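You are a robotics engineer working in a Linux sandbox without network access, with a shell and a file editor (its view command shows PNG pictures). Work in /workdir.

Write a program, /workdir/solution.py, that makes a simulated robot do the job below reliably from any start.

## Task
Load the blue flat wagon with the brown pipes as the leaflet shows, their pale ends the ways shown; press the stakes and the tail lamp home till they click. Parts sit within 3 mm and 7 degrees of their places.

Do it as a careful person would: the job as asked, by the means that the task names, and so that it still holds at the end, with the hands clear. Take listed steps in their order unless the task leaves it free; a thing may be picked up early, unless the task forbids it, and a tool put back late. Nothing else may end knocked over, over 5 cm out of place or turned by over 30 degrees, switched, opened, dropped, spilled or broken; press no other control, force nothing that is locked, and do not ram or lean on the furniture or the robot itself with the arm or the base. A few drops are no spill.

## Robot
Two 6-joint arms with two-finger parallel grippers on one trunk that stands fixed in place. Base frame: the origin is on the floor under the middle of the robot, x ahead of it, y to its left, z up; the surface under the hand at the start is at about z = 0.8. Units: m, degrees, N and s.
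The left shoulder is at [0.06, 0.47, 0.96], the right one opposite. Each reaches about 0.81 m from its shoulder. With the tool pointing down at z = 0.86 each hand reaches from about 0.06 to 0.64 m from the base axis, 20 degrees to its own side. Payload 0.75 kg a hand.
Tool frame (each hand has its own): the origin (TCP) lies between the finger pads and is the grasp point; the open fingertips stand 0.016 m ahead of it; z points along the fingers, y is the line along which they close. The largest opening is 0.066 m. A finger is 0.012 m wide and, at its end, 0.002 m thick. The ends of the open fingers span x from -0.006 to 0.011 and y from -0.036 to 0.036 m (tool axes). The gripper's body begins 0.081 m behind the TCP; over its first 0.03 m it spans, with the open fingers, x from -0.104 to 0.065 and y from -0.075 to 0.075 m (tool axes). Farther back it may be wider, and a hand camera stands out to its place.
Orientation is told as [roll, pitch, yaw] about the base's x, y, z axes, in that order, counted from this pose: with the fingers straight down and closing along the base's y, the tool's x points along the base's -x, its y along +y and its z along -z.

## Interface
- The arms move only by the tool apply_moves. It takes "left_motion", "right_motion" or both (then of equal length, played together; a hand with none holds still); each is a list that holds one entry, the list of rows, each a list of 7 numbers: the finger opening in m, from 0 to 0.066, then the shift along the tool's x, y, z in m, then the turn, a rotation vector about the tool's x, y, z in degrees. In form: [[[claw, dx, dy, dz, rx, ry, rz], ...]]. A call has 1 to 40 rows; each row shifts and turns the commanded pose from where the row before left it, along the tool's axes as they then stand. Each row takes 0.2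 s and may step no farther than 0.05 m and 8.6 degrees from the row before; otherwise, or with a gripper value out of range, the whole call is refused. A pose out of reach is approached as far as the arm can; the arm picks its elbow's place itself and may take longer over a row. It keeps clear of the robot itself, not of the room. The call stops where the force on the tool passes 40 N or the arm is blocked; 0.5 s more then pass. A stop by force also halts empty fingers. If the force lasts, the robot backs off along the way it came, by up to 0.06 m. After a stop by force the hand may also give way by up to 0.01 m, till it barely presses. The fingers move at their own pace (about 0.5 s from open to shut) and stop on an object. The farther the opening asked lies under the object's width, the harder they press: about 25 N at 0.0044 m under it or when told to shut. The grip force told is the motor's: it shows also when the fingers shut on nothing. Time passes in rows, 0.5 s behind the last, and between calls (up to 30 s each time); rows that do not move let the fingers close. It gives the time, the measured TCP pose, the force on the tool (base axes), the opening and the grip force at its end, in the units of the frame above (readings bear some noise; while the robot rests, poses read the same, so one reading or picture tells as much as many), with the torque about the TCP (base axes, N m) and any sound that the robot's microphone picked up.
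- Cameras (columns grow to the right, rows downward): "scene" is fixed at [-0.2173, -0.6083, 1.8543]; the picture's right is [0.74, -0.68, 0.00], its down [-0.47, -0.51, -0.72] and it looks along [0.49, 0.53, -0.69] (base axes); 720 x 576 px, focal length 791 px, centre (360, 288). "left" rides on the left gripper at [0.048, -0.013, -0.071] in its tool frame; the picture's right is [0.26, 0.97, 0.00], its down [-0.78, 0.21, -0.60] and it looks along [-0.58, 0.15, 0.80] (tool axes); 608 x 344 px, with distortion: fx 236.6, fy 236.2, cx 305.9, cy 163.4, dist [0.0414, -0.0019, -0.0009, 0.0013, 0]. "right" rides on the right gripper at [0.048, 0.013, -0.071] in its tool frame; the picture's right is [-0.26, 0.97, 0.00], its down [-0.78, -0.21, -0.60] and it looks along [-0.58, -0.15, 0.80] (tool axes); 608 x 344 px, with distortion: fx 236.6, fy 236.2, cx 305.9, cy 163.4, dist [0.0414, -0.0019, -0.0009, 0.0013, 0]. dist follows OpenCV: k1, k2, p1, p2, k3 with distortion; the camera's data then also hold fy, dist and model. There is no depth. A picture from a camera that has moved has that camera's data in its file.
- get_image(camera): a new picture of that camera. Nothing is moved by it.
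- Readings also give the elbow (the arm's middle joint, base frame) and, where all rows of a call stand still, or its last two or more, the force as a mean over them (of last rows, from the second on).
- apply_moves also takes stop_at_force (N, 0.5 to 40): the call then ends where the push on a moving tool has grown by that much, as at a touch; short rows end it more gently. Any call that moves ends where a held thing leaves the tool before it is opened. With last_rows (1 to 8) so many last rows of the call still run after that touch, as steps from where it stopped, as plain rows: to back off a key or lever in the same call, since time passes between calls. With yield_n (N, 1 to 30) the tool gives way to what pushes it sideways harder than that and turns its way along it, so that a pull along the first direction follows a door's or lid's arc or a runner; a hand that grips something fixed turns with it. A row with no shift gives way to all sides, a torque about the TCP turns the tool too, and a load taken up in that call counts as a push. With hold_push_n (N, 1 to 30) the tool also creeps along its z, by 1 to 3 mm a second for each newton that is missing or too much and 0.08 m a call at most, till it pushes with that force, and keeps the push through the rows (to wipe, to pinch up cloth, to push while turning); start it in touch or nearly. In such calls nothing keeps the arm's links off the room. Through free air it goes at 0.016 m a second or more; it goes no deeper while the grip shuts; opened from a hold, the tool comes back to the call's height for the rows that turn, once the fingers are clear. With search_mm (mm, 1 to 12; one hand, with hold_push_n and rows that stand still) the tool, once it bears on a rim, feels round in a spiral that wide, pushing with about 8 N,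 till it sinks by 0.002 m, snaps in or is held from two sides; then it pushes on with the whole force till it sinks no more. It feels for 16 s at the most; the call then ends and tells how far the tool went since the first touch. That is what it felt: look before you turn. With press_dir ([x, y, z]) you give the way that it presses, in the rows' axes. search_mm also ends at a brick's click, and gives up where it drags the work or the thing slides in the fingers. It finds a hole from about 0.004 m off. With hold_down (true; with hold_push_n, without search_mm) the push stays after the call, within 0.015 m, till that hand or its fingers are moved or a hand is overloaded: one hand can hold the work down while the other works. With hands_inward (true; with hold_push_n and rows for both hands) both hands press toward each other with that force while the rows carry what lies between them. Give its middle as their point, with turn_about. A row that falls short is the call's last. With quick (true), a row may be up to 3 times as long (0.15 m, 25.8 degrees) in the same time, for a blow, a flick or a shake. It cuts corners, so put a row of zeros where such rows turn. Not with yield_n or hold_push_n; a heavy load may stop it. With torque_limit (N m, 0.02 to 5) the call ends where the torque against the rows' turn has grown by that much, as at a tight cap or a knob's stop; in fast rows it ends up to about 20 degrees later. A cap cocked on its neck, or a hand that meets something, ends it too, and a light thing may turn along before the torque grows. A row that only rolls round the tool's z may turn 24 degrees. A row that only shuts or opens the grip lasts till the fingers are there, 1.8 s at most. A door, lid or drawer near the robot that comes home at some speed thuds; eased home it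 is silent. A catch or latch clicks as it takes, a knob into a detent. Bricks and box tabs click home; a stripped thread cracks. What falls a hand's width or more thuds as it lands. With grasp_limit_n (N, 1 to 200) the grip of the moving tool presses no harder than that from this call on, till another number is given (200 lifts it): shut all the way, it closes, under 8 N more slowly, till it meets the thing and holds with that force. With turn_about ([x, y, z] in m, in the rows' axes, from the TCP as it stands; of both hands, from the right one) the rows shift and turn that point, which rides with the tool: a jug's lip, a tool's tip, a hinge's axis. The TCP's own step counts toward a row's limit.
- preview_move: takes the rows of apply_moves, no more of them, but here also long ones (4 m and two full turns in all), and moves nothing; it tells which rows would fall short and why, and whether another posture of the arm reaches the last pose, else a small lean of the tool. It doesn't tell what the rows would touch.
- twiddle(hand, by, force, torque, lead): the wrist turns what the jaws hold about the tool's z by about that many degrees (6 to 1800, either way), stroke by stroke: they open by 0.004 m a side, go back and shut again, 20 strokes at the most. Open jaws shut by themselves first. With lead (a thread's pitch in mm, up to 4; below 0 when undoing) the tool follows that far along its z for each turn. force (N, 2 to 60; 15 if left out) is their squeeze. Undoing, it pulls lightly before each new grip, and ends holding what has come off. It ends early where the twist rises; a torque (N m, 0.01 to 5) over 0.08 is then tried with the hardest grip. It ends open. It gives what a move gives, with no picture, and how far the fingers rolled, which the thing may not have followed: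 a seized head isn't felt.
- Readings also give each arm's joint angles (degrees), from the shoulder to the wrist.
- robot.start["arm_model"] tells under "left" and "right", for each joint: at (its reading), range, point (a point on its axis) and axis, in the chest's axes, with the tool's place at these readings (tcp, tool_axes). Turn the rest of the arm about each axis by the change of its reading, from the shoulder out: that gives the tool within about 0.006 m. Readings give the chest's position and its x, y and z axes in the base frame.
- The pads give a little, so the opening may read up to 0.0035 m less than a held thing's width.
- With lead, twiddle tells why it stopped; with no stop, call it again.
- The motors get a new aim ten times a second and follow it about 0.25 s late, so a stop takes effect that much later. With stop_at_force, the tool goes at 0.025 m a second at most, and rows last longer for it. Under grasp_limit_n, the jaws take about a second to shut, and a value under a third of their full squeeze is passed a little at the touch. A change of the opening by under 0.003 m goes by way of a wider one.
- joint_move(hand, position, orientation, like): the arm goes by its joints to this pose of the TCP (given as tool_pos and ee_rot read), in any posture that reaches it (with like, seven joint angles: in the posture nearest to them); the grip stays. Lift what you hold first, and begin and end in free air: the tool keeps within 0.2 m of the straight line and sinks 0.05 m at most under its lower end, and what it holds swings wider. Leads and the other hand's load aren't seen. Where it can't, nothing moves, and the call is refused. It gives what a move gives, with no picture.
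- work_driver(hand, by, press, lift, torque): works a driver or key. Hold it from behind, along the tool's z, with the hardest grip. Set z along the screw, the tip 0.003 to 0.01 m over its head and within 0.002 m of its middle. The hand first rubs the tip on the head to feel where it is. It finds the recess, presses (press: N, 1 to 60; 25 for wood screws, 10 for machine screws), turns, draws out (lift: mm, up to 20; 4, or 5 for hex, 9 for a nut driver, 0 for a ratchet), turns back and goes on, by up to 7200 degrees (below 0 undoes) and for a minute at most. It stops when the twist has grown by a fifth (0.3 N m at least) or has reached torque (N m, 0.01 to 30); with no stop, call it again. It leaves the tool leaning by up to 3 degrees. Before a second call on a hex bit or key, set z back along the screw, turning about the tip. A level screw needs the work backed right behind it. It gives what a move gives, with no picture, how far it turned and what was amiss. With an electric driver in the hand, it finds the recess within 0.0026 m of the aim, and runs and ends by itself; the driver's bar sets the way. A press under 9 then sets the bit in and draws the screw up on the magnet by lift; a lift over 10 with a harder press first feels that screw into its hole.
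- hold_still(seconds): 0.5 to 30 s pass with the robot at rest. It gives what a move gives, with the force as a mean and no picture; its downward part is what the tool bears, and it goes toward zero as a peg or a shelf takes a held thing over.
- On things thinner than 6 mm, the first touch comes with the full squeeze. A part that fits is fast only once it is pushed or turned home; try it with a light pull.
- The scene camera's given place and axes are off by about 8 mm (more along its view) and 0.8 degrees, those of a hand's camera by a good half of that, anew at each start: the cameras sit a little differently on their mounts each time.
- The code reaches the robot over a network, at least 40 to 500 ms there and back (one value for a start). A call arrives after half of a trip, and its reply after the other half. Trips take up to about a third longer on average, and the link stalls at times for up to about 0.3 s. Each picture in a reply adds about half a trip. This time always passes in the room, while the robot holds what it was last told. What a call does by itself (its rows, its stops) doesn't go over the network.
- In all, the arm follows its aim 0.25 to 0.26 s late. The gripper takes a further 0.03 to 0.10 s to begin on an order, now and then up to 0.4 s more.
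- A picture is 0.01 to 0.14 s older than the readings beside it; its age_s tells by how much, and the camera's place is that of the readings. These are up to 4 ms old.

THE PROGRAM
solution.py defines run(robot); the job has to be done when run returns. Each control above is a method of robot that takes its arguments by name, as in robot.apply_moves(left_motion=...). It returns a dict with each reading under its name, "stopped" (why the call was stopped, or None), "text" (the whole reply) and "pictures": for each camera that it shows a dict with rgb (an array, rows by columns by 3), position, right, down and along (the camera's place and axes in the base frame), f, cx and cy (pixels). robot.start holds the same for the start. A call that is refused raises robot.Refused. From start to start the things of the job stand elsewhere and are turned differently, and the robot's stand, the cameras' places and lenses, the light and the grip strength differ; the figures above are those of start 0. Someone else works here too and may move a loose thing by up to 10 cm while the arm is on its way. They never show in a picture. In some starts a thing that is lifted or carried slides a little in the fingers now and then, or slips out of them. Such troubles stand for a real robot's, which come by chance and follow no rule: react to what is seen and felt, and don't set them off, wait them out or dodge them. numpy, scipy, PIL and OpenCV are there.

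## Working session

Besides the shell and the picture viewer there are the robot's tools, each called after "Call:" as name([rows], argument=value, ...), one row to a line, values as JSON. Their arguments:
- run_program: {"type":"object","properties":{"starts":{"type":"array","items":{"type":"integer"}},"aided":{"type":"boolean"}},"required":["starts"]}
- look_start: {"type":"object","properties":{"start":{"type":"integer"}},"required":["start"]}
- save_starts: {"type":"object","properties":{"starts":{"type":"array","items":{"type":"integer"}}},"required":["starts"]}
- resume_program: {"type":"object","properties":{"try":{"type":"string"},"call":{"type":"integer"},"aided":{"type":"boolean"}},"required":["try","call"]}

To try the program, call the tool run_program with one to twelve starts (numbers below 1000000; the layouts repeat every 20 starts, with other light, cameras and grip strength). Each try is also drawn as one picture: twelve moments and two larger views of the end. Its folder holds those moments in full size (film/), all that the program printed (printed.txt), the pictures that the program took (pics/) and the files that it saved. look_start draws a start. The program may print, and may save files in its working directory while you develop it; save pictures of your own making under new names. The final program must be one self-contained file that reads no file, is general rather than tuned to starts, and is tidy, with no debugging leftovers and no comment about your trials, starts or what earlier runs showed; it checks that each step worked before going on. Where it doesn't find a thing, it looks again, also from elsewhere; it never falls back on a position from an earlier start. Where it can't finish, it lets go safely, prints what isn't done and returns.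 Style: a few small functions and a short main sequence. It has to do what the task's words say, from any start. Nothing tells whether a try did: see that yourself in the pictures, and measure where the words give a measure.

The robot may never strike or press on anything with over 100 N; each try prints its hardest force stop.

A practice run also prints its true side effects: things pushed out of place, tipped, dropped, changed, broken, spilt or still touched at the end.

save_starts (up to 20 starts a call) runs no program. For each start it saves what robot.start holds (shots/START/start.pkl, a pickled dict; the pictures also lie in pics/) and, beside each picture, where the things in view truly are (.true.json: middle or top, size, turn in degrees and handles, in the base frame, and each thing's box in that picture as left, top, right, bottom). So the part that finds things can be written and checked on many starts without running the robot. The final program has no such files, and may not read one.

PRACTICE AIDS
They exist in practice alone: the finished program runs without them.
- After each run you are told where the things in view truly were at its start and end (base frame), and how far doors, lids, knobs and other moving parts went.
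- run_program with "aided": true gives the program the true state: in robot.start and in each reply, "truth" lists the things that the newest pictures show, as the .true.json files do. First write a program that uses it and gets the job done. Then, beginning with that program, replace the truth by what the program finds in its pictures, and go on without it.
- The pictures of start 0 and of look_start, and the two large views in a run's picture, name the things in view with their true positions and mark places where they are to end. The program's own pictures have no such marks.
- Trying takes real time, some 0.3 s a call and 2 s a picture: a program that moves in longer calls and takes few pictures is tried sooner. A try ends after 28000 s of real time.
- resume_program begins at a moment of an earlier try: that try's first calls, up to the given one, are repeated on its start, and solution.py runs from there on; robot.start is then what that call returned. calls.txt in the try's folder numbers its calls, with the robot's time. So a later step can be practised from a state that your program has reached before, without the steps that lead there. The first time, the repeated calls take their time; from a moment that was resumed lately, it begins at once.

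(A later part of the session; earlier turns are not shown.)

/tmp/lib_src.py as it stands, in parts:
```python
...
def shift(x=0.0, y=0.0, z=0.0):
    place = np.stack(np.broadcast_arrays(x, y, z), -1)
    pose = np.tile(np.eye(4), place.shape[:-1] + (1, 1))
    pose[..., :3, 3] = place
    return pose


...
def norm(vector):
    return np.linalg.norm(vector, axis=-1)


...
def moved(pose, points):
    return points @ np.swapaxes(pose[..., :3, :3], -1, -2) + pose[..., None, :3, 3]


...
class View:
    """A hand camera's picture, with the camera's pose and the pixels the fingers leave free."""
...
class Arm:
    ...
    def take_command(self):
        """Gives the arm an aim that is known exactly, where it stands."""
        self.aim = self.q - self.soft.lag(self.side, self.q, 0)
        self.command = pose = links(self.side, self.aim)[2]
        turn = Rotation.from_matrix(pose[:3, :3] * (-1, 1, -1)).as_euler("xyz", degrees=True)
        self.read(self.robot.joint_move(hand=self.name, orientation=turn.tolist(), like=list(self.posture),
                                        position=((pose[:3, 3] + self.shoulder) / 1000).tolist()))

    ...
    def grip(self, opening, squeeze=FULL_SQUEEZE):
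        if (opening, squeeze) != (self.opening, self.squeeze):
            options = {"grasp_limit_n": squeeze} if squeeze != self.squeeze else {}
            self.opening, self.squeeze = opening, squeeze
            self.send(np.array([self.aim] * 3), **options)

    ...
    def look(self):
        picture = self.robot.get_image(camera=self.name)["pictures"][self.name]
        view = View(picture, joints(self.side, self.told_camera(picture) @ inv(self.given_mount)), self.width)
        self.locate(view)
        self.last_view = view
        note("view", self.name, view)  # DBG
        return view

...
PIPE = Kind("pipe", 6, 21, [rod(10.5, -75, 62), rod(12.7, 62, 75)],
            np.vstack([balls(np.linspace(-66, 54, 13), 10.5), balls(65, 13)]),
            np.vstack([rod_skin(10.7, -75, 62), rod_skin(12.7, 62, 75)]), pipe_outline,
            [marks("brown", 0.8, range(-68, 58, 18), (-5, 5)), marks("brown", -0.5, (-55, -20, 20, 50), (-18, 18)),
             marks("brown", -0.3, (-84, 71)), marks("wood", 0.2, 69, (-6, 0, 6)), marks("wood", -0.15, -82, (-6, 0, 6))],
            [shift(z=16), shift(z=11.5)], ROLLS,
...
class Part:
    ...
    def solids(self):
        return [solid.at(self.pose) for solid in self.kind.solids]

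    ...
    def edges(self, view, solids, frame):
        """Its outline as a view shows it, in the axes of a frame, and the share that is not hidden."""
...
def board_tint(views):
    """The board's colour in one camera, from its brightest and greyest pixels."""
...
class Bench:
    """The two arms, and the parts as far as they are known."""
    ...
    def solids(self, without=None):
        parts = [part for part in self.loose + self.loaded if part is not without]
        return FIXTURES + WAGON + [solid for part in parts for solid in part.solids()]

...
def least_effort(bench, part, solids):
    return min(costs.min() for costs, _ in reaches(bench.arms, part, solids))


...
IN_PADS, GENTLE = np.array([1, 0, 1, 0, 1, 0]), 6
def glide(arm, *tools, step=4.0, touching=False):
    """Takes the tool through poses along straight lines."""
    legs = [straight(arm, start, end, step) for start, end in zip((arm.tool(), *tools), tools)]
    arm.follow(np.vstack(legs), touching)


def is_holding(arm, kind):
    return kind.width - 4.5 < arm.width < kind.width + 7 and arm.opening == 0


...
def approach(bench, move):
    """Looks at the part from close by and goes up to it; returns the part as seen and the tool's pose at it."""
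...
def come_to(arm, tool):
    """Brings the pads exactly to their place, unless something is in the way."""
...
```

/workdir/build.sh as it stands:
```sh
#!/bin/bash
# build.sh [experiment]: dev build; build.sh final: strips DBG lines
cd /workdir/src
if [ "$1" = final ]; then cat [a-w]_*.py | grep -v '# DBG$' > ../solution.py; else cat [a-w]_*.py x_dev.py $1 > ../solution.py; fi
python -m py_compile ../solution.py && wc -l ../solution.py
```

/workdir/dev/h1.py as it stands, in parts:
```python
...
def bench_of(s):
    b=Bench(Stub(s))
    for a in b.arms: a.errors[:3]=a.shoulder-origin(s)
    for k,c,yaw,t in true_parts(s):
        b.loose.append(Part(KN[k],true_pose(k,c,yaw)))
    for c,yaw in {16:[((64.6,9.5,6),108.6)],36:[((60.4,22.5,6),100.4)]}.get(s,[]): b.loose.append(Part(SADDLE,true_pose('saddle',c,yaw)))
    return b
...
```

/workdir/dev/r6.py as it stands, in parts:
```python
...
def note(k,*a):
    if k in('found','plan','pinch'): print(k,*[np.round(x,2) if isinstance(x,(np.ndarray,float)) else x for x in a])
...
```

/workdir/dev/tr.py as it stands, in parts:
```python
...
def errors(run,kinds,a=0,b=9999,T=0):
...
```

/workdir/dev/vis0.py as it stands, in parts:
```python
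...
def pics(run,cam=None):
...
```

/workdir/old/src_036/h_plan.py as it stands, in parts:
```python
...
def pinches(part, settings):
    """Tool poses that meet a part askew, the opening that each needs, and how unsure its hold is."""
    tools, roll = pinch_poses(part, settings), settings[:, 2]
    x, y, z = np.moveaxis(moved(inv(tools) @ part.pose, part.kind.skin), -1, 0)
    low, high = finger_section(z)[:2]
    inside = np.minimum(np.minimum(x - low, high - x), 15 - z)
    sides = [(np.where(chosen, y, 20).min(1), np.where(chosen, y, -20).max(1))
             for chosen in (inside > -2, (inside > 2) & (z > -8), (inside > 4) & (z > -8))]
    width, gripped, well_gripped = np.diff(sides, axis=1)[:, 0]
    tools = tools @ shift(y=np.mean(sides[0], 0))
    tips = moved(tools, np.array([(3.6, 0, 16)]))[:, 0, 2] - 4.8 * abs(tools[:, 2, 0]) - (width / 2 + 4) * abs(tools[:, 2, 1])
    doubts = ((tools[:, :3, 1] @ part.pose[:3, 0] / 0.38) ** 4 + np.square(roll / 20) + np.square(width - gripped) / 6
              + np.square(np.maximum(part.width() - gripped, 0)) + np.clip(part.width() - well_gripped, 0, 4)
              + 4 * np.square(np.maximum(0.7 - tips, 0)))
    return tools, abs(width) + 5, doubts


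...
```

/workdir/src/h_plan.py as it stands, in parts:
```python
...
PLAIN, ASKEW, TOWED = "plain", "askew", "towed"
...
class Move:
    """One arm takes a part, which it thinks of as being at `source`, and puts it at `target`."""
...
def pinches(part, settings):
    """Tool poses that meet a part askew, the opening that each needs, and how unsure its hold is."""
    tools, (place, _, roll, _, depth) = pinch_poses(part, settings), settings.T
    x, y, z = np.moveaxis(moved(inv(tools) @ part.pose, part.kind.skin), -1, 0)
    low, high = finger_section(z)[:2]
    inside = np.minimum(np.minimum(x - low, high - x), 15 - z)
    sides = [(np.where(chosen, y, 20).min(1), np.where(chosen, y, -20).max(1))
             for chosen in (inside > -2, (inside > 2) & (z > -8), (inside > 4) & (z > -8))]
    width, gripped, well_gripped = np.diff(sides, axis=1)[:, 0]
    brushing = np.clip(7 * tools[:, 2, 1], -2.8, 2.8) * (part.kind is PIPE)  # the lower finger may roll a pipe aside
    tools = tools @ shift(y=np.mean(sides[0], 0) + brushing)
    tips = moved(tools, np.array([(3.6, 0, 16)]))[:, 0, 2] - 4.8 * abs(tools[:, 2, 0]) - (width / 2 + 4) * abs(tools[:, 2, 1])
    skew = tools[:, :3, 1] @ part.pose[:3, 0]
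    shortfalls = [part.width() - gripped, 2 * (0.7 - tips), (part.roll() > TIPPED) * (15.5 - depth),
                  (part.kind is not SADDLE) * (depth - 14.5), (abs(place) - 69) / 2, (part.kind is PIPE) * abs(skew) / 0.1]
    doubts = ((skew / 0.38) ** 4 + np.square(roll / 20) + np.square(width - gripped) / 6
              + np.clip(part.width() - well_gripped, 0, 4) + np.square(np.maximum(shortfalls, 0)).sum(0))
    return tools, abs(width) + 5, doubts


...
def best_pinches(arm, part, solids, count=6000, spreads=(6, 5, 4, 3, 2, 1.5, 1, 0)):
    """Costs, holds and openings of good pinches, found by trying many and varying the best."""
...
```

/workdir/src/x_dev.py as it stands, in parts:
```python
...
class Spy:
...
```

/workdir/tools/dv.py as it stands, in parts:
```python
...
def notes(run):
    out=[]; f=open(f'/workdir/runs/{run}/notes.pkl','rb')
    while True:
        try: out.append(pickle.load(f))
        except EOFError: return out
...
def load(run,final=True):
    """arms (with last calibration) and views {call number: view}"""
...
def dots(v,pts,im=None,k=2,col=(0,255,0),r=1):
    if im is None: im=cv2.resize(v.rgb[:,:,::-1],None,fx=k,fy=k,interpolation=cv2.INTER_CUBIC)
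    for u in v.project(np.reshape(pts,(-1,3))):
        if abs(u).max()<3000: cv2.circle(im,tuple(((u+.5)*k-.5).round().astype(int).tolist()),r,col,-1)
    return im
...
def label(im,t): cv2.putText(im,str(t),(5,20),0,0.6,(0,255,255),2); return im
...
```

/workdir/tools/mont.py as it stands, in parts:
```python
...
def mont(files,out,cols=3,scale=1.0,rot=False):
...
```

```bash
cd /workdir; cat > dev/mk13.py <<'EOF'
import sys; sys.path.insert(0,'/workdir/tools'); sys.path.insert(0,'/workdir/dev')
from d2 import *
import pickle
out=[]
for run,call in (('039_start193',58),('039_start213',59),('039_start233',60),('038_start153',59)):
    A,V,N=load(run)
    pose=[n for n in N if n[0]=='overlay' and n[2]=='pipe'][0][3]
    print('#',run,pose[:3,3].round(1),pose[:3,0].round(3), moved(pose,np.array([[75,0,0],[-75,0,0.]])).round(1).tolist())
    v=V[call]
    out.append(dict(q=v.q.tolist(),pose=pose.tolist(),cal={h:dict(errors=A[h].errors.tolist(),mount=A[h].mount.tolist(),tint=board_tint([v for n,v in V.items() if v.arm==h and n<56]).tolist()) for h in A}))
print('CASES =',out)
EOF
python dev/mk13.py > /tmp/cases.py; grep '^#' /tmp/cases.py; sed -n 55,70p runs/039_start193/calls.txt | cut -c1-120; sed -n 1,30p dev/d2.py
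```

```text
# 039_start193 [ 93.3 -51.3  11.6] [0.27 0.96 0.  ] [[113.5, 20.9, 11.9], [73.1, -123.5, 11.3]]
# 039_start213 [ 93.5 -51.1  11.1] [0.27 0.96 0.  ] [[113.7, 21.1, 11.3], [73.2, -123.3, 10.9]]
# 039_start233 [ 93.5 -50.7  11.7] [0.27 0.96 0.01] [[113.6, 21.6, 12.3], [73.3, -122.9, 11.2]]
# 038_start153 [ 93.4 -50.9  11.8] [0.27 0.96 0.01] [[113.7, 21.3, 12.2], [73.2, -123.1, 11.4]]
55 143.1 s get_image
56 167.4 s apply_moves
57 170.7 s apply_moves
58 171.1 s get_image
59 181.3 s apply_moves
60 185.7 s apply_moves
61 186.1 s get_image
62 187.9 s apply_moves
63 191.3 s apply_moves
64 194.2 s apply_moves
65 195.2 s apply_moves
66 196.2 s apply_moves
67 199.4 s apply_moves
68 200.5 s apply_moves
69 202.1 s apply_moves
70 204.9 s apply_moves
import sys; sys.path.insert(0,'/workdir/tools')
from dv import *
KN={k.name:k for k in KINDS}
def true_pose(name,c,yaw):
    if name in('stake','lamp'): return shift(*c)@UPRIGHT
    return shift(*c)@spin('z',yaw)
def crop(v,pose,k,half,zoom,over=True):
    u=v.project(pose[:3,3]); im=cv2.resize(v.rgb[:,:,::-1],None,fx=zoom,fy=zoom,interpolation=cv2.INTER_CUBIC)
    if over:
        e=k.outline((inv(pose)@v.pose)[:3,3]); P=moved(pose,e[:,:3]); P=P[v.sees(P,[s.at(pose) for s in k.solids])]
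        dots(v,P,im,zoom,r=0)
    im=cv2.copyMakeBorder(im,*[half*zoom]*4,0); x,y=(u*zoom).astype(int)
    return im[y:y+2*half*zoom,x:x+2*half*zoom]
if __name__=='__main__':
    A,V,N=load('008_start0')
    mont([label(cv2.resize(V[n].rgb[:,:,::-1],None,fx=1,fy=1),n) for n in (25,27,29,31,33,37,123,125,127)],'/tmp/a.png',3)
```

```bash
cd /workdir; python - <<'EOF'
import sys; sys.path.insert(0,'/workdir/tools'); from ed import *
sub('h_plan.py','''    brushing = np.clip(7 * tools[:, 2, 1], -2.8, 2.8) * (part.kind is PIPE)  # the lower finger may roll a pipe aside
    tools = tools @ shift(y=np.mean(sides[0], 0) + brushing)
''','''    tools = tools @ shift(y=np.mean(sides[0], 0))
''')
EOF
grep -v '^#' /tmp/cases.py > src/y_d.py; cat >> src/y_d.py <<'EOF'

def run(robot):
    robot = Spy(robot)
    robot.start = dict(robot.start); pics = {}
    for name in ("left", "right"):
        r = robot.get_image(camera=name); pics.update(r["pictures"])
    robot.start.update(r); robot.start["pictures"] = pics
    bench = Bench(robot)
    case = min(CASES, key=lambda c: norm(np.array(c["q"]) - bench.left.q))
    print(norm(np.array(case["q"]) - bench.left.q))
    for arm in bench.arms:
        for k, v in case["cal"][arm.name].items(): setattr(arm, k, np.array(v))
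        arm.take_command(); arm.look()
    part = Part(PIPE, np.array(case["pose"])); bench.loose = [part]
    arm = bench.left
    costs, holds, openings = best_pinches(arm, part, bench.solids(part))
    move = Move(costs[0], arm, part, holds[0], part.pose, part, openings[0], ASKEW)
    part, tool = approach(bench, move)
    arm.look()
    print(come_to(arm, tool))
    v = arm.look(); note("overlay", v.number, "pipe", part.pose, None)
    try:
        arm.grip(0, GENTLE)
    except Setback as e: print(e)
    v = arm.look(); note("overlay", v.number, "pipe", part.pose, None)
    print(arm.width, arm.force)
    if is_holding(arm, PIPE):
        arm.grip(0)
        glide(arm, shift(z=30) @ arm.tool(), touching=True)
        print(arm.width, arm.force)
        v = arm.look(); note("overlay", v.number, "pipe", shift(z=30) @ part.pose, None)
EOF
./build.sh y_d.py
```

```text
2068 ../solution.py
```

Call:
resume_program(try="039_start193", call=58)

```text
start 193: the program ran to its end; ended at 217 s after 24 calls; force stops 0; side effects: pw pipe5 is still touched; picture: runs/040_start193/film.png
truly, at the start (base frame, m): brown pipe middle [0.38, -0.13, 0.83], turned -90.0 degrees; brown pipe middle [0.427, -0.13, 0.83], turned -90.0 degrees; wooden saddle middle [0.453, 0.143, 0.82], turned 67.0 degrees; wooden saddle middle [0.414, 0.08, 0.82], turned -90.0 degrees; brown pipe middle [0.474, -0.13, 0.83], turned -90.0 degrees; brown pipe middle [0.521, -0.13, 0.83], turned -90.0 degrees; wooden saddle middle [0.39, 0.017, 0.82], turned 99.0 degrees; wooden saddle middle [0.414, -0.016, 0.82], turned -90.0 degrees; brown pipe middle [0.635, 0.044, 0.825], turned 74.0 degrees; brown pipe middle [0.629, -0.153, 0.825], turned -35.0 degrees; yellow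 stake middle [0.4, 0.325, 0.854], turned -90.0 degrees; yellow stake middle [0.4, 0.279, 0.854], turned -90.0 degrees; yellow stake middle [0.4, 0.233, 0.854], turned -90.0 degrees; yellow stake middle [0.4, 0.187, 0.854], turned -90.0 degrees; red tail lamp middle [0.409, 0.423, 0.826], turned -15.0 degrees; blue flat wagon middle [0.542, 0.096, 0.855], turned -90.0 degrees
truly, at the end (base frame, m): brown pipe middle [0.38, -0.13, 0.83], turned -90.0 degrees; brown pipe middle [0.427, -0.13, 0.83], turned -90.0 degrees; brown pipe middle [0.474, -0.13, 0.83], turned -90.0 degrees; brown pipe middle [0.521, -0.13, 0.83], turned -90.0 degrees; wooden saddle middle [0.39, 0.017, 0.82], turned 99.0 degrees; wooden saddle middle [0.414, -0.016, 0.82], turned -90.0 degrees; brown pipe middle [0.646, 0.041, 0.854], turned 85.0 degrees; brown pipe middle [0.629, -0.153, 0.825], turned -35.0 degrees; yellow stake middle [0.4, 0.325, 0.854], turned -90.0 degrees; yellow stake middle [0.4, 0.279, 0.854], turned -90.0 degrees; yellow stake middle [0.4, 0.233, 0.854], turned -90.0 degrees; yellow stake middle [0.4, 0.187, 0.854], turned -90.0 degrees; red tail lamp middle [0.409, 0.423, 0.826], turned -15.0 degrees; green locomotive middle [0.744, 0.131, 0.871], turned -90.0 degrees; blue flat wagon middle [0.542, 0.096, 0.855], turned -89.0 degrees; green locomotive second wheelset middle [0.744, 0.088, 0.823], turned to -0.0 degrees (shut 0.0, open 360.0)
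truly, parts that move: blue flat wagon second wheelset turns from 0 (shut) to 360 (open) degrees: 0 at the start, 0 to 0 on the way, 0 at the end; signal arm turns from 0 (shut) to 45 (open) degrees: -0 at the start, -0 to -0 on the way, -0 at the end; green locomotive second wheelset turns from 0 (shut) to 360 (open) degrees: -0 at the start, -0 to -0 on the way, -0 at the end
0.18424428399314724
True
24.8 [-6.9  4.6  1.1]
24.2 [ 0.4  0.4 -3.1]
```

Call:
resume_program(try="039_start213", call=59)

```text
start 213: the program ran to its end; ended at 201 s after 21 calls; force stops 0; side effects: none; picture: runs/041_start213/film.png
truly, at the start (base frame, m): brown pipe middle [0.38, -0.13, 0.83], turned -90.0 degrees; brown pipe middle [0.427, -0.13, 0.83], turned -90.0 degrees; wooden saddle middle [0.453, 0.143, 0.82], turned 67.0 degrees; wooden saddle middle [0.414, 0.08, 0.82], turned -90.0 degrees; brown pipe middle [0.474, -0.13, 0.83], turned -90.0 degrees; brown pipe middle [0.521, -0.13, 0.83], turned -90.0 degrees; wooden saddle middle [0.39, 0.017, 0.82], turned 99.0 degrees; wooden saddle middle [0.414, -0.016, 0.82], turned -90.0 degrees; brown pipe middle [0.635, 0.044, 0.825], turned 74.0 degrees; brown pipe middle [0.629, -0.153, 0.825], turned -35.0 degrees; yellow stake middle [0.4, 0.325, 0.854], turned -90.0 degrees; yellow stake middle [0.4, 0.279, 0.854], turned -90.0 degrees; yellow stake middle [0.4, 0.233, 0.854], turned -90.0 degrees; yellow stake middle [0.4, 0.187, 0.854], turned -90.0 degrees; red tail lamp middle [0.409, 0.423, 0.826], turned -15.0 degrees; blue flat wagon middle [0.542, 0.096, 0.855], turned -90.0 degrees
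truly, at the end (base frame, m): brown pipe middle [0.38, -0.13, 0.83], turned -90.0 degrees; brown pipe middle [0.427, -0.13, 0.83], turned -90.0 degrees; wooden saddle middle [0.453, 0.143, 0.82], turned 67.0 degrees; wooden saddle middle [0.414, 0.08, 0.82], turned -90.0 degrees; brown pipe middle [0.474, -0.13, 0.83], turned -90.0 degrees; brown pipe middle [0.521, -0.13, 0.83], turned -90.0 degrees; brown pipe middle [0.654, 0.037, 0.812], turned 89.0 degrees; brown pipe middle [0.629, -0.153, 0.825], turned -35.0 degrees; yellow stake middle [0.4, 0.325, 0.854], turned -90.0 degrees; yellow stake middle [0.4, 0.279, 0.854], turned -90.0 degrees; yellow stake middle [0.4, 0.233, 0.854], turned -90.0 degrees; yellow stake middle [0.4, 0.187, 0.854], turned -90.0 degrees; red tail lamp middle [0.409, 0.423, 0.826], turned -15.0 degrees; green locomotive middle [0.744, 0.131, 0.871], turned -90.0 degrees; green locomotive second wheelset middle [0.744, 0.088, 0.823], turned to -0.0 degrees (shut 0.0, open 360.0); blue flat wagon middle [0.542, 0.096, 0.855], turned -89.0 degrees
truly, parts that move: blue flat wagon first wheelset turns from 0 (shut) to 360 (open) degrees: -0 at the start, -0 to -0 on the way, -0 at the end; signal arm turns from 0 (shut) to 45 (open) degrees: -0 at the start, -0 to -0 on the way, -0 at the end; blue flat wagon second wheelset turns from 0 (shut) to 360 (open) degrees: 0 at the start, 0 to 0 on the way, 0 at the end; green locomotive second wheelset turns from 0 (shut) to 360 (open) degrees: -0 at the start, -0 to -0 on the way, -0 at the end
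0.0919596280523318
True
0.0 [ 6.2 -3.3 -0.8]
```

Call:
resume_program(try="039_start233", call=60)

```text
start 233: the program ran to its end; ended at 216 s after 21 calls; force stops 0; side effects: pw wagon is still touched; picture: runs/042_start233/film.png
truly, at the start (base frame, m): brown pipe middle [0.38, -0.13, 0.83], turned -90.0 degrees; brown pipe middle [0.427, -0.13, 0.83], turned -90.0 degrees; wooden saddle middle [0.453, 0.143, 0.82], turned 67.0 degrees; wooden saddle middle [0.414, 0.08, 0.82], turned -90.0 degrees; brown pipe middle [0.474, -0.13, 0.83], turned -90.0 degrees; brown pipe middle [0.521, -0.13, 0.83], turned -90.0 degrees; wooden saddle middle [0.39, 0.017, 0.82], turned 99.0 degrees; wooden saddle middle [0.414, -0.016, 0.82], turned -90.0 degrees; brown pipe middle [0.635, 0.044, 0.825], turned 74.0 degrees; brown pipe middle [0.629, -0.153, 0.825], turned -35.0 degrees; yellow stake middle [0.4, 0.325, 0.854], turned -90.0 degrees; yellow stake middle [0.4, 0.279, 0.854], turned -90.0 degrees; yellow stake middle [0.4, 0.233, 0.854], turned -90.0 degrees; yellow stake middle [0.4, 0.187, 0.854], turned -90.0 degrees; red tail lamp middle [0.409, 0.423, 0.826], turned -15.0 degrees; blue flat wagon middle [0.542, 0.096, 0.855], turned -90.0 degrees
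truly, at the end (base frame, m): brown pipe middle [0.38, -0.13, 0.83], turned -90.0 degrees; brown pipe middle [0.427, -0.13, 0.83], turned -90.0 degrees; wooden saddle middle [0.453, 0.143, 0.82], turned 67.0 degrees; wooden saddle middle [0.414, 0.08, 0.82], turned -90.0 degrees; brown pipe middle [0.474, -0.13, 0.83], turned -90.0 degrees; brown pipe middle [0.521, -0.13, 0.83], turned -90.0 degrees; brown pipe middle [0.677, 0.041, 0.812], turned 92.0 degrees; brown pipe middle [0.629, -0.153, 0.825], turned -35.0 degrees; yellow stake middle [0.4, 0.325, 0.854], turned -90.0 degrees; yellow stake middle [0.4, 0.279, 0.854], turned -90.0 degrees; yellow stake middle [0.4, 0.233, 0.854], turned -90.0 degrees; yellow stake middle [0.4, 0.187, 0.854], turned -90.0 degrees; red tail lamp middle [0.409, 0.423, 0.826], turned -15.0 degrees; green locomotive second wheelset middle [0.744, 0.088, 0.823], turned to -0.0 degrees (shut 0.0, open 360.0); green locomotive middle [0.744, 0.131, 0.871], turned -90.0 degrees; blue flat wagon middle [0.542, 0.096, 0.855], turned -90.0 degrees
truly, parts that move: blue flat wagon second wheelset turns from 0 (shut) to 360 (open) degrees: 0 at the start, 0 to 0 on the way, 0 at the end; signal arm turns from 0 (shut) to 45 (open) degrees: -0 at the start, -0 to -0 on the way, -0 at the end; blue flat wagon first wheelset turns from 0 (shut) to 360 (open) degrees: -0 at the start, -0 to -0 on the way, -0 at the end; green locomotive second wheelset turns from 0 (shut) to 360 (open) degrees: -0 at the start, -0 to -0 on the way, -0 at the end
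0.08814558903145323
True
0.0 [ 1.  -1.4  0.6]
```

Call:
resume_program(try="038_start153", call=59)

```text
start 153: the program ran to its end; ended at 237 s after 21 calls; force stops 0; side effects: pw wagon is still touched; picture: runs/043_start153/film.png
truly, at the start (base frame, m): brown pipe middle [0.38, -0.13, 0.83], turned -90.0 degrees; brown pipe middle [0.427, -0.13, 0.83], turned -90.0 degrees; wooden saddle middle [0.453, 0.143, 0.82], turned 67.0 degrees; wooden saddle middle [0.414, 0.08, 0.82], turned -90.0 degrees; brown pipe middle [0.474, -0.13, 0.83], turned -90.0 degrees; brown pipe middle [0.521, -0.13, 0.83], turned -90.0 degrees; wooden saddle middle [0.39, 0.017, 0.82], turned 99.0 degrees; wooden saddle middle [0.414, -0.016, 0.82], turned -90.0 degrees; brown pipe middle [0.635, 0.044, 0.825], turned 74.0 degrees; brown pipe middle [0.629, -0.153, 0.825], turned -35.0 degrees; yellow stake middle [0.4, 0.325, 0.854], turned -90.0 degrees; yellow stake middle [0.4, 0.279, 0.854], turned -90.0 degrees; yellow stake middle [0.4, 0.233, 0.854], turned -90.0 degrees; yellow stake middle [0.4, 0.187, 0.854], turned -90.0 degrees; red tail lamp middle [0.409, 0.423, 0.826], turned -15.0 degrees; blue flat wagon middle [0.542, 0.096, 0.855], turned -90.0 degrees
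truly, at the end (base frame, m): brown pipe middle [0.38, -0.13, 0.83], turned -90.0 degrees; brown pipe middle [0.427, -0.13, 0.83], turned -90.0 degrees; wooden saddle middle [0.453, 0.143, 0.82], turned 67.0 degrees; wooden saddle middle [0.414, 0.08, 0.82], turned -90.0 degrees; brown pipe middle [0.474, -0.13, 0.83], turned -90.0 degrees; brown pipe middle [0.521, -0.13, 0.83], turned -90.0 degrees; wooden saddle middle [0.39, 0.017, 0.82], turned 99.0 degrees; brown pipe middle [0.691, 0.041, 0.812], turned 91.0 degrees; brown pipe middle [0.629, -0.153, 0.825], turned -35.0 degrees; yellow stake middle [0.4, 0.325, 0.854], turned -90.0 degrees; yellow stake middle [0.4, 0.279, 0.854], turned -90.0 degrees; yellow stake middle [0.4, 0.233, 0.854], turned -90.0 degrees; yellow stake middle [0.4, 0.187, 0.854], turned -90.0 degrees; red tail lamp middle [0.409, 0.423, 0.826], turned -15.0 degrees; green locomotive second wheelset middle [0.744, 0.088, 0.823], turned to -0.0 degrees (shut 0.0, open 360.0); green locomotive middle [0.744, 0.131, 0.871], turned -90.0 degrees
truly, parts that move: blue flat wagon first wheelset turns from 0 (shut) to 360 (open) degrees: -0 at the start, -0 to -0 on the way, -0 at the end; blue flat wagon second wheelset turns from 0 (shut) to 360 (open) degrees: 0 at the start, 0 to 0 on the way, 0 at the end; signal arm turns from 0 (shut) to 45 (open) degrees: -0 at the start, -0 to -0 on the way, -0 at the end; green locomotive second wheelset turns from 0 (shut) to 360 (open) degrees: -0 at the start, -0 to -0 on the way, -0 at the end
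0.12681375673706663
True
0.0 [ 3.  -0.2  1.7]
```

```bash
cd /workdir; for r in 040_start193 041_start213 042_start233 043_start153; do echo == $r; grep -E " (pinch|before|came|view|follow) " runs/$r/log.txt | tail -7 | cut -c1-200; ls runs/$r/pics | tail -4; done; cat dev/ov2.py
```

```text
== 040_start193
9 194 view left [48.23 107.93 157.43] [0.37 -0.79 -0.49]
9 194 before pipe [-0.07 0.51 -0.08] 0.66 1.00
12 200 view left [62.65 98.97 98.00] [0.37 -0.79 -0.48]
18 209 came 4 [-0.64 -0.33 -2.18] [-0.68 -0.88 -1.98]
19 209 view left [72.22 91.04 72.78] [0.37 -0.79 -0.49]
21 212 view left [71.50 90.85 70.25] [0.36 -0.79 -0.50]
24 216 view left [71.42 90.10 100.18] [0.36 -0.79 -0.50]
101_left.json
101_left.png
104_left.json
104_left.png
== 041_start213
6 166 pinch left 24.69 6.82 [69.22 -93.12 24.60 -16.65 15.58] 31.08 11.45 38.05
9 183 view left [51.93 105.12 152.28] [0.35 -0.80 -0.48]
9 183 before pipe [0.17 0.39 0.45] 0.66 1.00
12 188 view left [64.57 96.07 101.50] [0.36 -0.80 -0.47]
18 197 came 4 [-1.20 -1.34 0.77] [0.15 -0.66 -0.83]
19 197 view left [73.96 88.37 69.41] [0.35 -0.80 -0.48]
21 200 view left [74.68 88.58 75.16] [0.35 -0.80 -0.48]
099_left.json
099_left.png
102_left.json
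102_left.png
== 042_start233
6 178 pinch left 21.67 6.57 [70.35 -94.70 24.87 -15.59 15.51] 30.86 10.03 39.29
9 197 view left [50.03 110.89 166.77] [0.33 -0.80 -0.50]
9 197 before pipe [-0.52 0.70 0.06] 0.66 1.00
12 203 view left [58.87 106.10 104.17] [0.34 -0.80 -0.50]
18 211 came 4 [-0.43 0.59 -2.33] [-1.00 -0.82 -1.02]
19 211 view left [72.55 95.24 79.47] [0.34 -0.80 -0.50]
21 215 view left [72.47 95.15 77.69] [0.33 -0.80 -0.50]
100_left.json
100_left.png
103_left.json
103_left.png
== 043_start153
6 195 pinch left 21.35 5.71 [70.00 -94.34 24.99 -15.46 15.21] 30.91 10.38 38.92
9 216 view left [57.03 106.64 158.35] [0.34 -0.80 -0.49]
9 216 before pipe [-0.46 1.02 0.13] 0.66 1.00
12 222 view left [68.94 99.69 101.84] [0.35 -0.80 -0.49]
18 232 came 4 [-1.38 -1.33 -0.20] [-1.36 -0.96 0.10]
19 232 view left [80.73 90.67 70.95] [0.35 -0.79 -0.50]
21 236 view left [80.23 90.37 70.55] [0.35 -0.79 -0.50]
101_left.json
101_left.png
103_left.json
103_left.png
import sys; sys.path.insert(0,'/workdir/tools'); sys.path.insert(0,'/workdir/dev')
from d2 import *
# ov2.py cols zoom half run:n ...   crops round the overlaid part
cols=int(sys.argv[1]); k=float(sys.argv[2]); h=int(sys.argv[3]); ims=[]; C={}
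for a in sys.argv[4:]:
    run,n=a.split(':'); n=int(n); run=run.replace('s','_start')
    if run not in C: C[run]=load(run)
    A,V,N=C[run]; O={r[1]:r for r in N if r[0]=='overlay'}
    n=max(m for m in V if m<=n); v=V[n]; v.pose=v.pose0; im=cv2.resize(v.rgb[:,:,::-1],None,fx=k,fy=k,interpolation=cv2.INTER_CUBIC); c=np.array([304,172])
    if n in O:
        _,_,name,pose,W=O[n]; p=Part(KN[name],pose); r=int(k>2.9)
        dots(v,p.edges(v,[],np.eye(4))[0][:,:3],im,k,r=r); c=v.project(pose[:3,3])
        if W is not None: P=moved(W,WAGON_OUTLINE[:,:3]); dots(v,P[v.sees(P,WAGON+p.solids())],im,k,(255,0,255),r)
    hy=min(h*3//4,172); x,y=int(np.clip(c[0],h,608-h)),int(np.clip(c[1],hy,344-hy))
    ims.append(label(im[int((y-hy)*k):int((y-hy)*k)+int(2*hy*k),int((x-h)*k):int((x-h)*k)+int(2*h*k)].copy(),a))
mont(ims,'/tmp/a.png',cols)
```

```bash
cd /workdir; cat > dev/z13.py <<'EOF'
import sys; sys.path.insert(0,'/workdir/tools'); sys.path.insert(0,'/workdir/dev')
from d2 import *
import pickle
ims=[]
for run in sys.argv[1:]:
    N=[]
    with open(f'runs/{run}/notes.pkl','rb') as f:
        try:
            while 1: N.append(pickle.load(f))
        except EOFError: pass
    V=[n[2] for n in N if n[0]=='view']; O={n[1]:n for n in N if n[0]=='overlay'}
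    pose=[n for n in N if n[0]=='overlay'][0][3]
    for d in V[3:6]:
        v=View(d,d['q'],d['width']); v.pose=d['pose']; k=2.2
        im=cv2.resize(v.rgb[:,:,::-1],None,fx=k,fy=k,interpolation=cv2.INTER_CUBIC)
        dots(v,Part(PIPE,pose).edges(v,[],np.eye(4))[0][:,:3],im,k,r=1)
        ims.append(label(im[int(60*k):int(260*k),int(160*k):int(400*k)].copy(),run+' %d'%d['n']))
mont(ims,'/tmp/a.png',3)
EOF
python dev/z13.py 040_start193 041_start213 042_start233 043_start153
```

```text
(no output)
```

View /tmp/a.png

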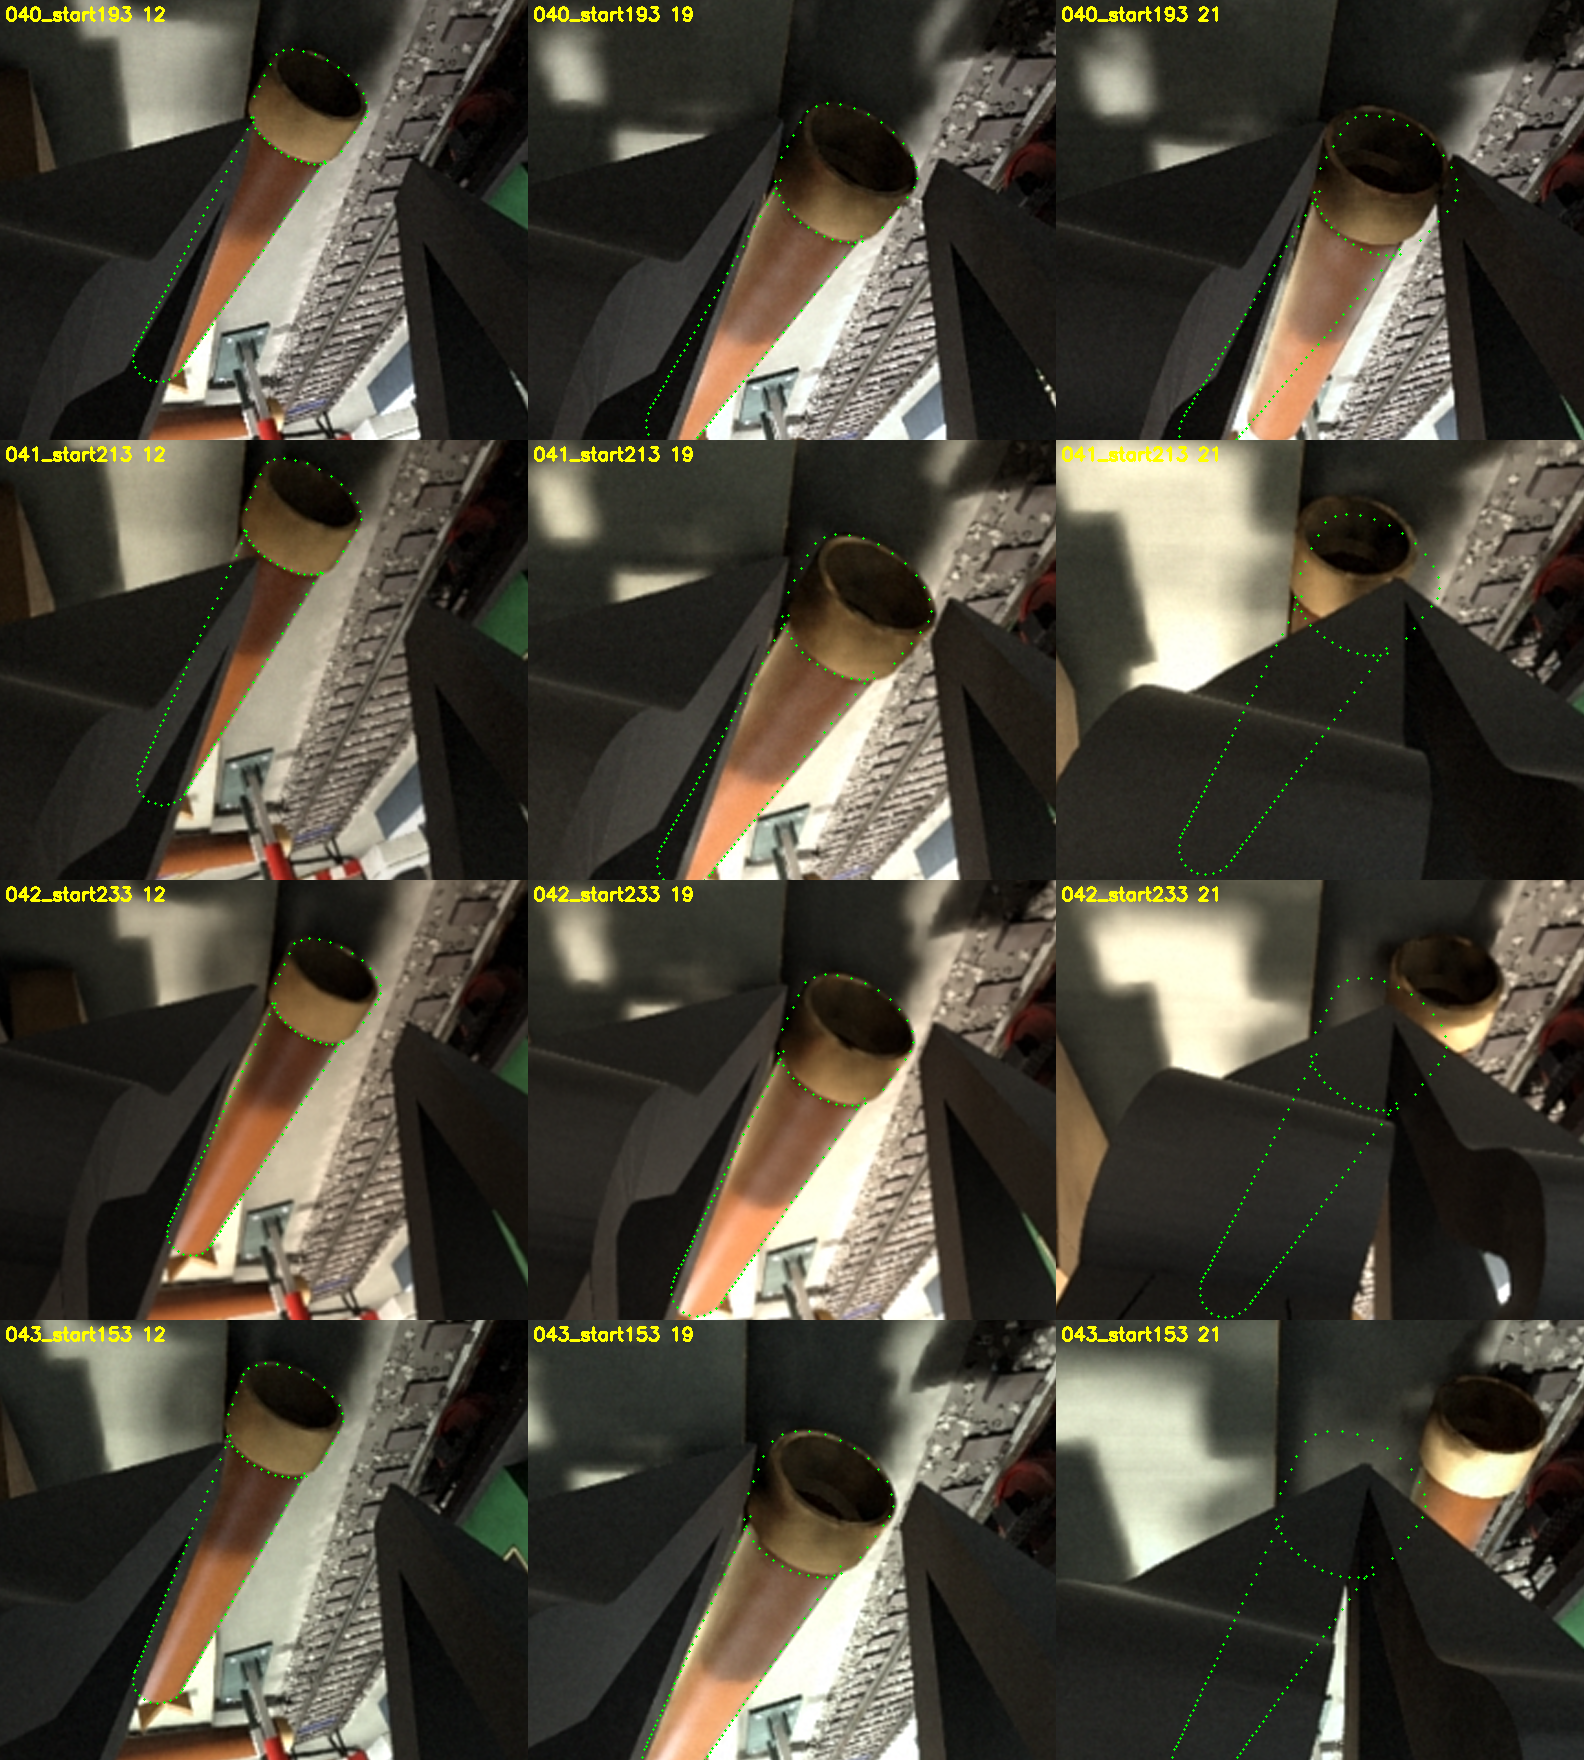

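```bash
cd /workdir; ./build.sh >/dev/null; cat > dev/h6.py <<'EOF'
import sys; sys.path.insert(0,'/workdir/tools'); sys.path.insert(0,'/workdir/dev')
from h1 import *
b=bench_of(13)
p=[p for p in b.loose if p.kind is PIPE and abs(p.pose[1,3]+52)<5][0]
dv.note=lambda k,*a: print('   ',a[0],'cost %.1f doubt %.1f'%a[1:3],a[3].round(1),'skew %.0f'%a[5],flush=True) if k=='pinch' else None
for s in (0,20,35,50,65):
    q=Part(PIPE,p.pose@shift(x=-s)); print(s,moved(q.pose,np.array([[75,0,0],[-75,0,0.]])).round().tolist(), 'plain',least_effort(b,q,b.solids(p)))
    for arm in b.arms[::-1][:1+(s>30)]: best_pinches(arm,q,b.solids(p))
EOF
time python dev/h6.py; sed -n 130,215p src/e_parts.py
```

```text
0 [[114.0, 20.0, 11.0], [72.0, -124.0, 11.0]] plain 1000.0
    right cost 26.6 doubt 18.9 [-71.5 -84.7  27.1  39.8  14.7] skew 19
20 [[108.0, 1.0, 11.0], [67.0, -143.0, 11.0]] plain 1000.0
    right cost 4.3 doubt 1.6 [ -69.  -102.8   17.5   40.2   13.7] skew 3
35 [[104.0, -14.0, 11.0], [63.0, -158.0, 11.0]] plain 2.552144413586274
    right cost 2.5 doubt 1.1 [-66.9  71.6 -12.9 -38.6  11.7] skew 2
    left cost 1000.0 doubt 0.0 [  62.8 -106.     0.1  -48.1   10.6] skew -0
50 [[100.0, -28.0, 11.0], [59.0, -172.0, 11.0]] plain 2.3062909305814294
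    right cost 2.4 doubt 1.2 [-59.2  70.8 -13.6 -33.8  11.7] skew 3
    left cost 1000.0 doubt 0.0 [61.8 74.   0.  25.4 10.2] skew 0
65 [[96.0, -42.0, 11.0], [54.0, -187.0, 11.0]] plain 1000.0
    right cost 2.4 doubt 1.2 [-47.2  71.4 -13.2 -34.7  11.6] skew 3
    left cost 1000.0 doubt 0.0 [  64.5 -106.     0.1  -52.3    9.6] skew 0
              balls(np.linspace(-39, 39, 11), 6), saddle_skin(), saddle_outline,
              [marks("wood", 0.8, range(-28, 29, 8), (-3, 3), 1), marks("wood", 0.2, (-38, 38), (-5.5, 5.5), 1),
               marks("wood", -0.6, (-30, -10, 10, 30), (-14, 14)), marks("wood", -0.3, (-52, 52))],
              [shift(z=6)], HALF_TURN, holds(0, np.arange(120, 241, 5), (11.5, 13, 14.5)))
LAMP = Kind("lamp", 1, 14, [rod(7, -12, 7), rod(5.5, 7, 9), rod(3.5, 9, 12)], balls((-5, 4), 7), rod_skin(7, -12, 7),
            lamp_outline, [marks("red", 1, (7, 9), (-3, 3), (-3, 3)), marks("red", -0.6, 8, (-13, 13), (-13, 13))],
            [shift(z=12) @ UPRIGHT, shift(z=7)], ROLLS,
            np.vstack([holds(-1, np.arange(34, 147, 7), (8, 10.5)), holds(-1, (34, 41, 48, 132, 139, 146), 13)]))
KINDS = (STAKE, PIPE, SADDLE, LAMP)
REVERSED = shift(x=-13) @ spin("z", 180)  # a pipe the other way round, its brown part in the same place


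@dataclass(eq=False)
class Part:
    kind: Kind
    pose: np.ndarray

    def solids(self):
        return [solid.at(self.pose) for solid in self.kind.solids]

    def balls(self):
        return np.c_[moved(self.pose, self.kind.balls[:, :3]), self.kind.balls[:, 3]]

    def is_on_wagon(self):
        x, y, z = self.pose[:3, 3]
        return abs(x) < 50 and abs(y) < 125 and z > DECK

    def is_standing(self):
        return abs(self.pose[2, 0]) > 0.7

    def roll(self):
        """How far a saddle is rolled over from upright."""
        return np.degrees(np.arctan2(abs(self.pose[2, 1]), self.pose[2, 2])) * (self.kind is SADDLE)

    def width(self):
        return 12 if 45 < self.roll() < 135 else self.kind.width

    def rise(self):
        """How far it has to go straight up to come free."""
        between_stakes = self.is_on_wagon() and self.kind in (PIPE, SADDLE)
        return max(24.0, between_stakes * (STAKE_TOP + 18 - self.pose[2, 3]))

    def opening(self):
        return self.width() + (6 if self.is_on_wagon() or self.kind is SADDLE or self.pose[0, 3] > 80 else 9)

    def edges(self, view, solids, frame):
        """Its outline as a view shows it, in the axes of a frame, and the share that is not hidden."""
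        edges = self.kind.outline((inv(self.pose) @ view.pose)[:3, 3])
        if self.kind is SADDLE and self.is_on_wagon() and self.pose[2, 3] < STAKE_TOP:
            edges[:, 9:] = np.sign(edges[:, 9:10]) * LIGHT
        seen = view.sees(moved(self.pose, edges[:, :3]), solids + self.solids())
        edges, inside = edges[seen], inv(frame) @ self.pose
        edges[:, :3] = moved(inside, edges[:, :3])
        edges[:, 3:9] = (edges[:, 3:9].reshape(-1, 3) @ inside[:3, :3].T).reshape(-1, 6)
        return edges, seen.mean()


def fit_part(views, part, frame, spread, solids, blurs=COARSE):
    """Fits a part whose pose is as doubtful as `spread` in the axes of `frame`."""
    inside, pose = inv(frame) @ part.pose, frame
    for schedule in (blurs, FINE):
        edges, seen = zip(*[Part(part.kind, pose @ inside).edges(view, solids, pose) for view in views])
        fit = Fit(zip(views, edges), frame, spread, schedule, pose)
        pose = fit.pose
    fit.pose, fit.seen = pose @ inside, max(seen)
    return fit


def fallen_poses(part):
    """Further ways in which a part may lie whose colours show it roughly so."""
    if part.kind is SADDLE:
        return [shift(z=rise) @ part.pose @ spin("x", roll) for roll, rise in ((90, 1.5), (-90, 1.5), (180, 0))]
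    if part.kind is LAMP:
        red_end = moved(part.pose, 8 * X[None])[0] - 13 * Z * part.pose[2, 0]
        return [shift(*red_end) @ spin("z", yaw) @ shift(x=x) for yaw in range(0, 360, 45) for x in (-8, 8)]
    return []


def fit_resting(views, part, spread, solids, slides=(0,), may_have_fallen=False):
    """Fits a part at rest, which may be propped up, or a pipe reversed or farther along."""
    guesses = [(part.pose, 0)]
    if part.kind is PIPE:
        guesses = [(part.pose @ shift(x=x) @ turn, doubt) for turn, doubt in ((np.eye(4), 0), (REVERSED, 3)) for x in slides]
    guesses += [(pose, 6) for pose in fallen_poses(part) if may_have_fallen]
    fits = [(fit_part(views, Part(part.kind, guess), shift(*guess[:3, 3]), spread, solids), doubt) for guess, doubt in guesses]
    note("rolls", [fit.merit for fit, _ in fits], [fit.share for fit, _ in fits]) if part.kind is SADDLE and may_have_fallen else None  # DBG
real	0m36.398s
user	0m43.030s
sys	0m3.291s
```

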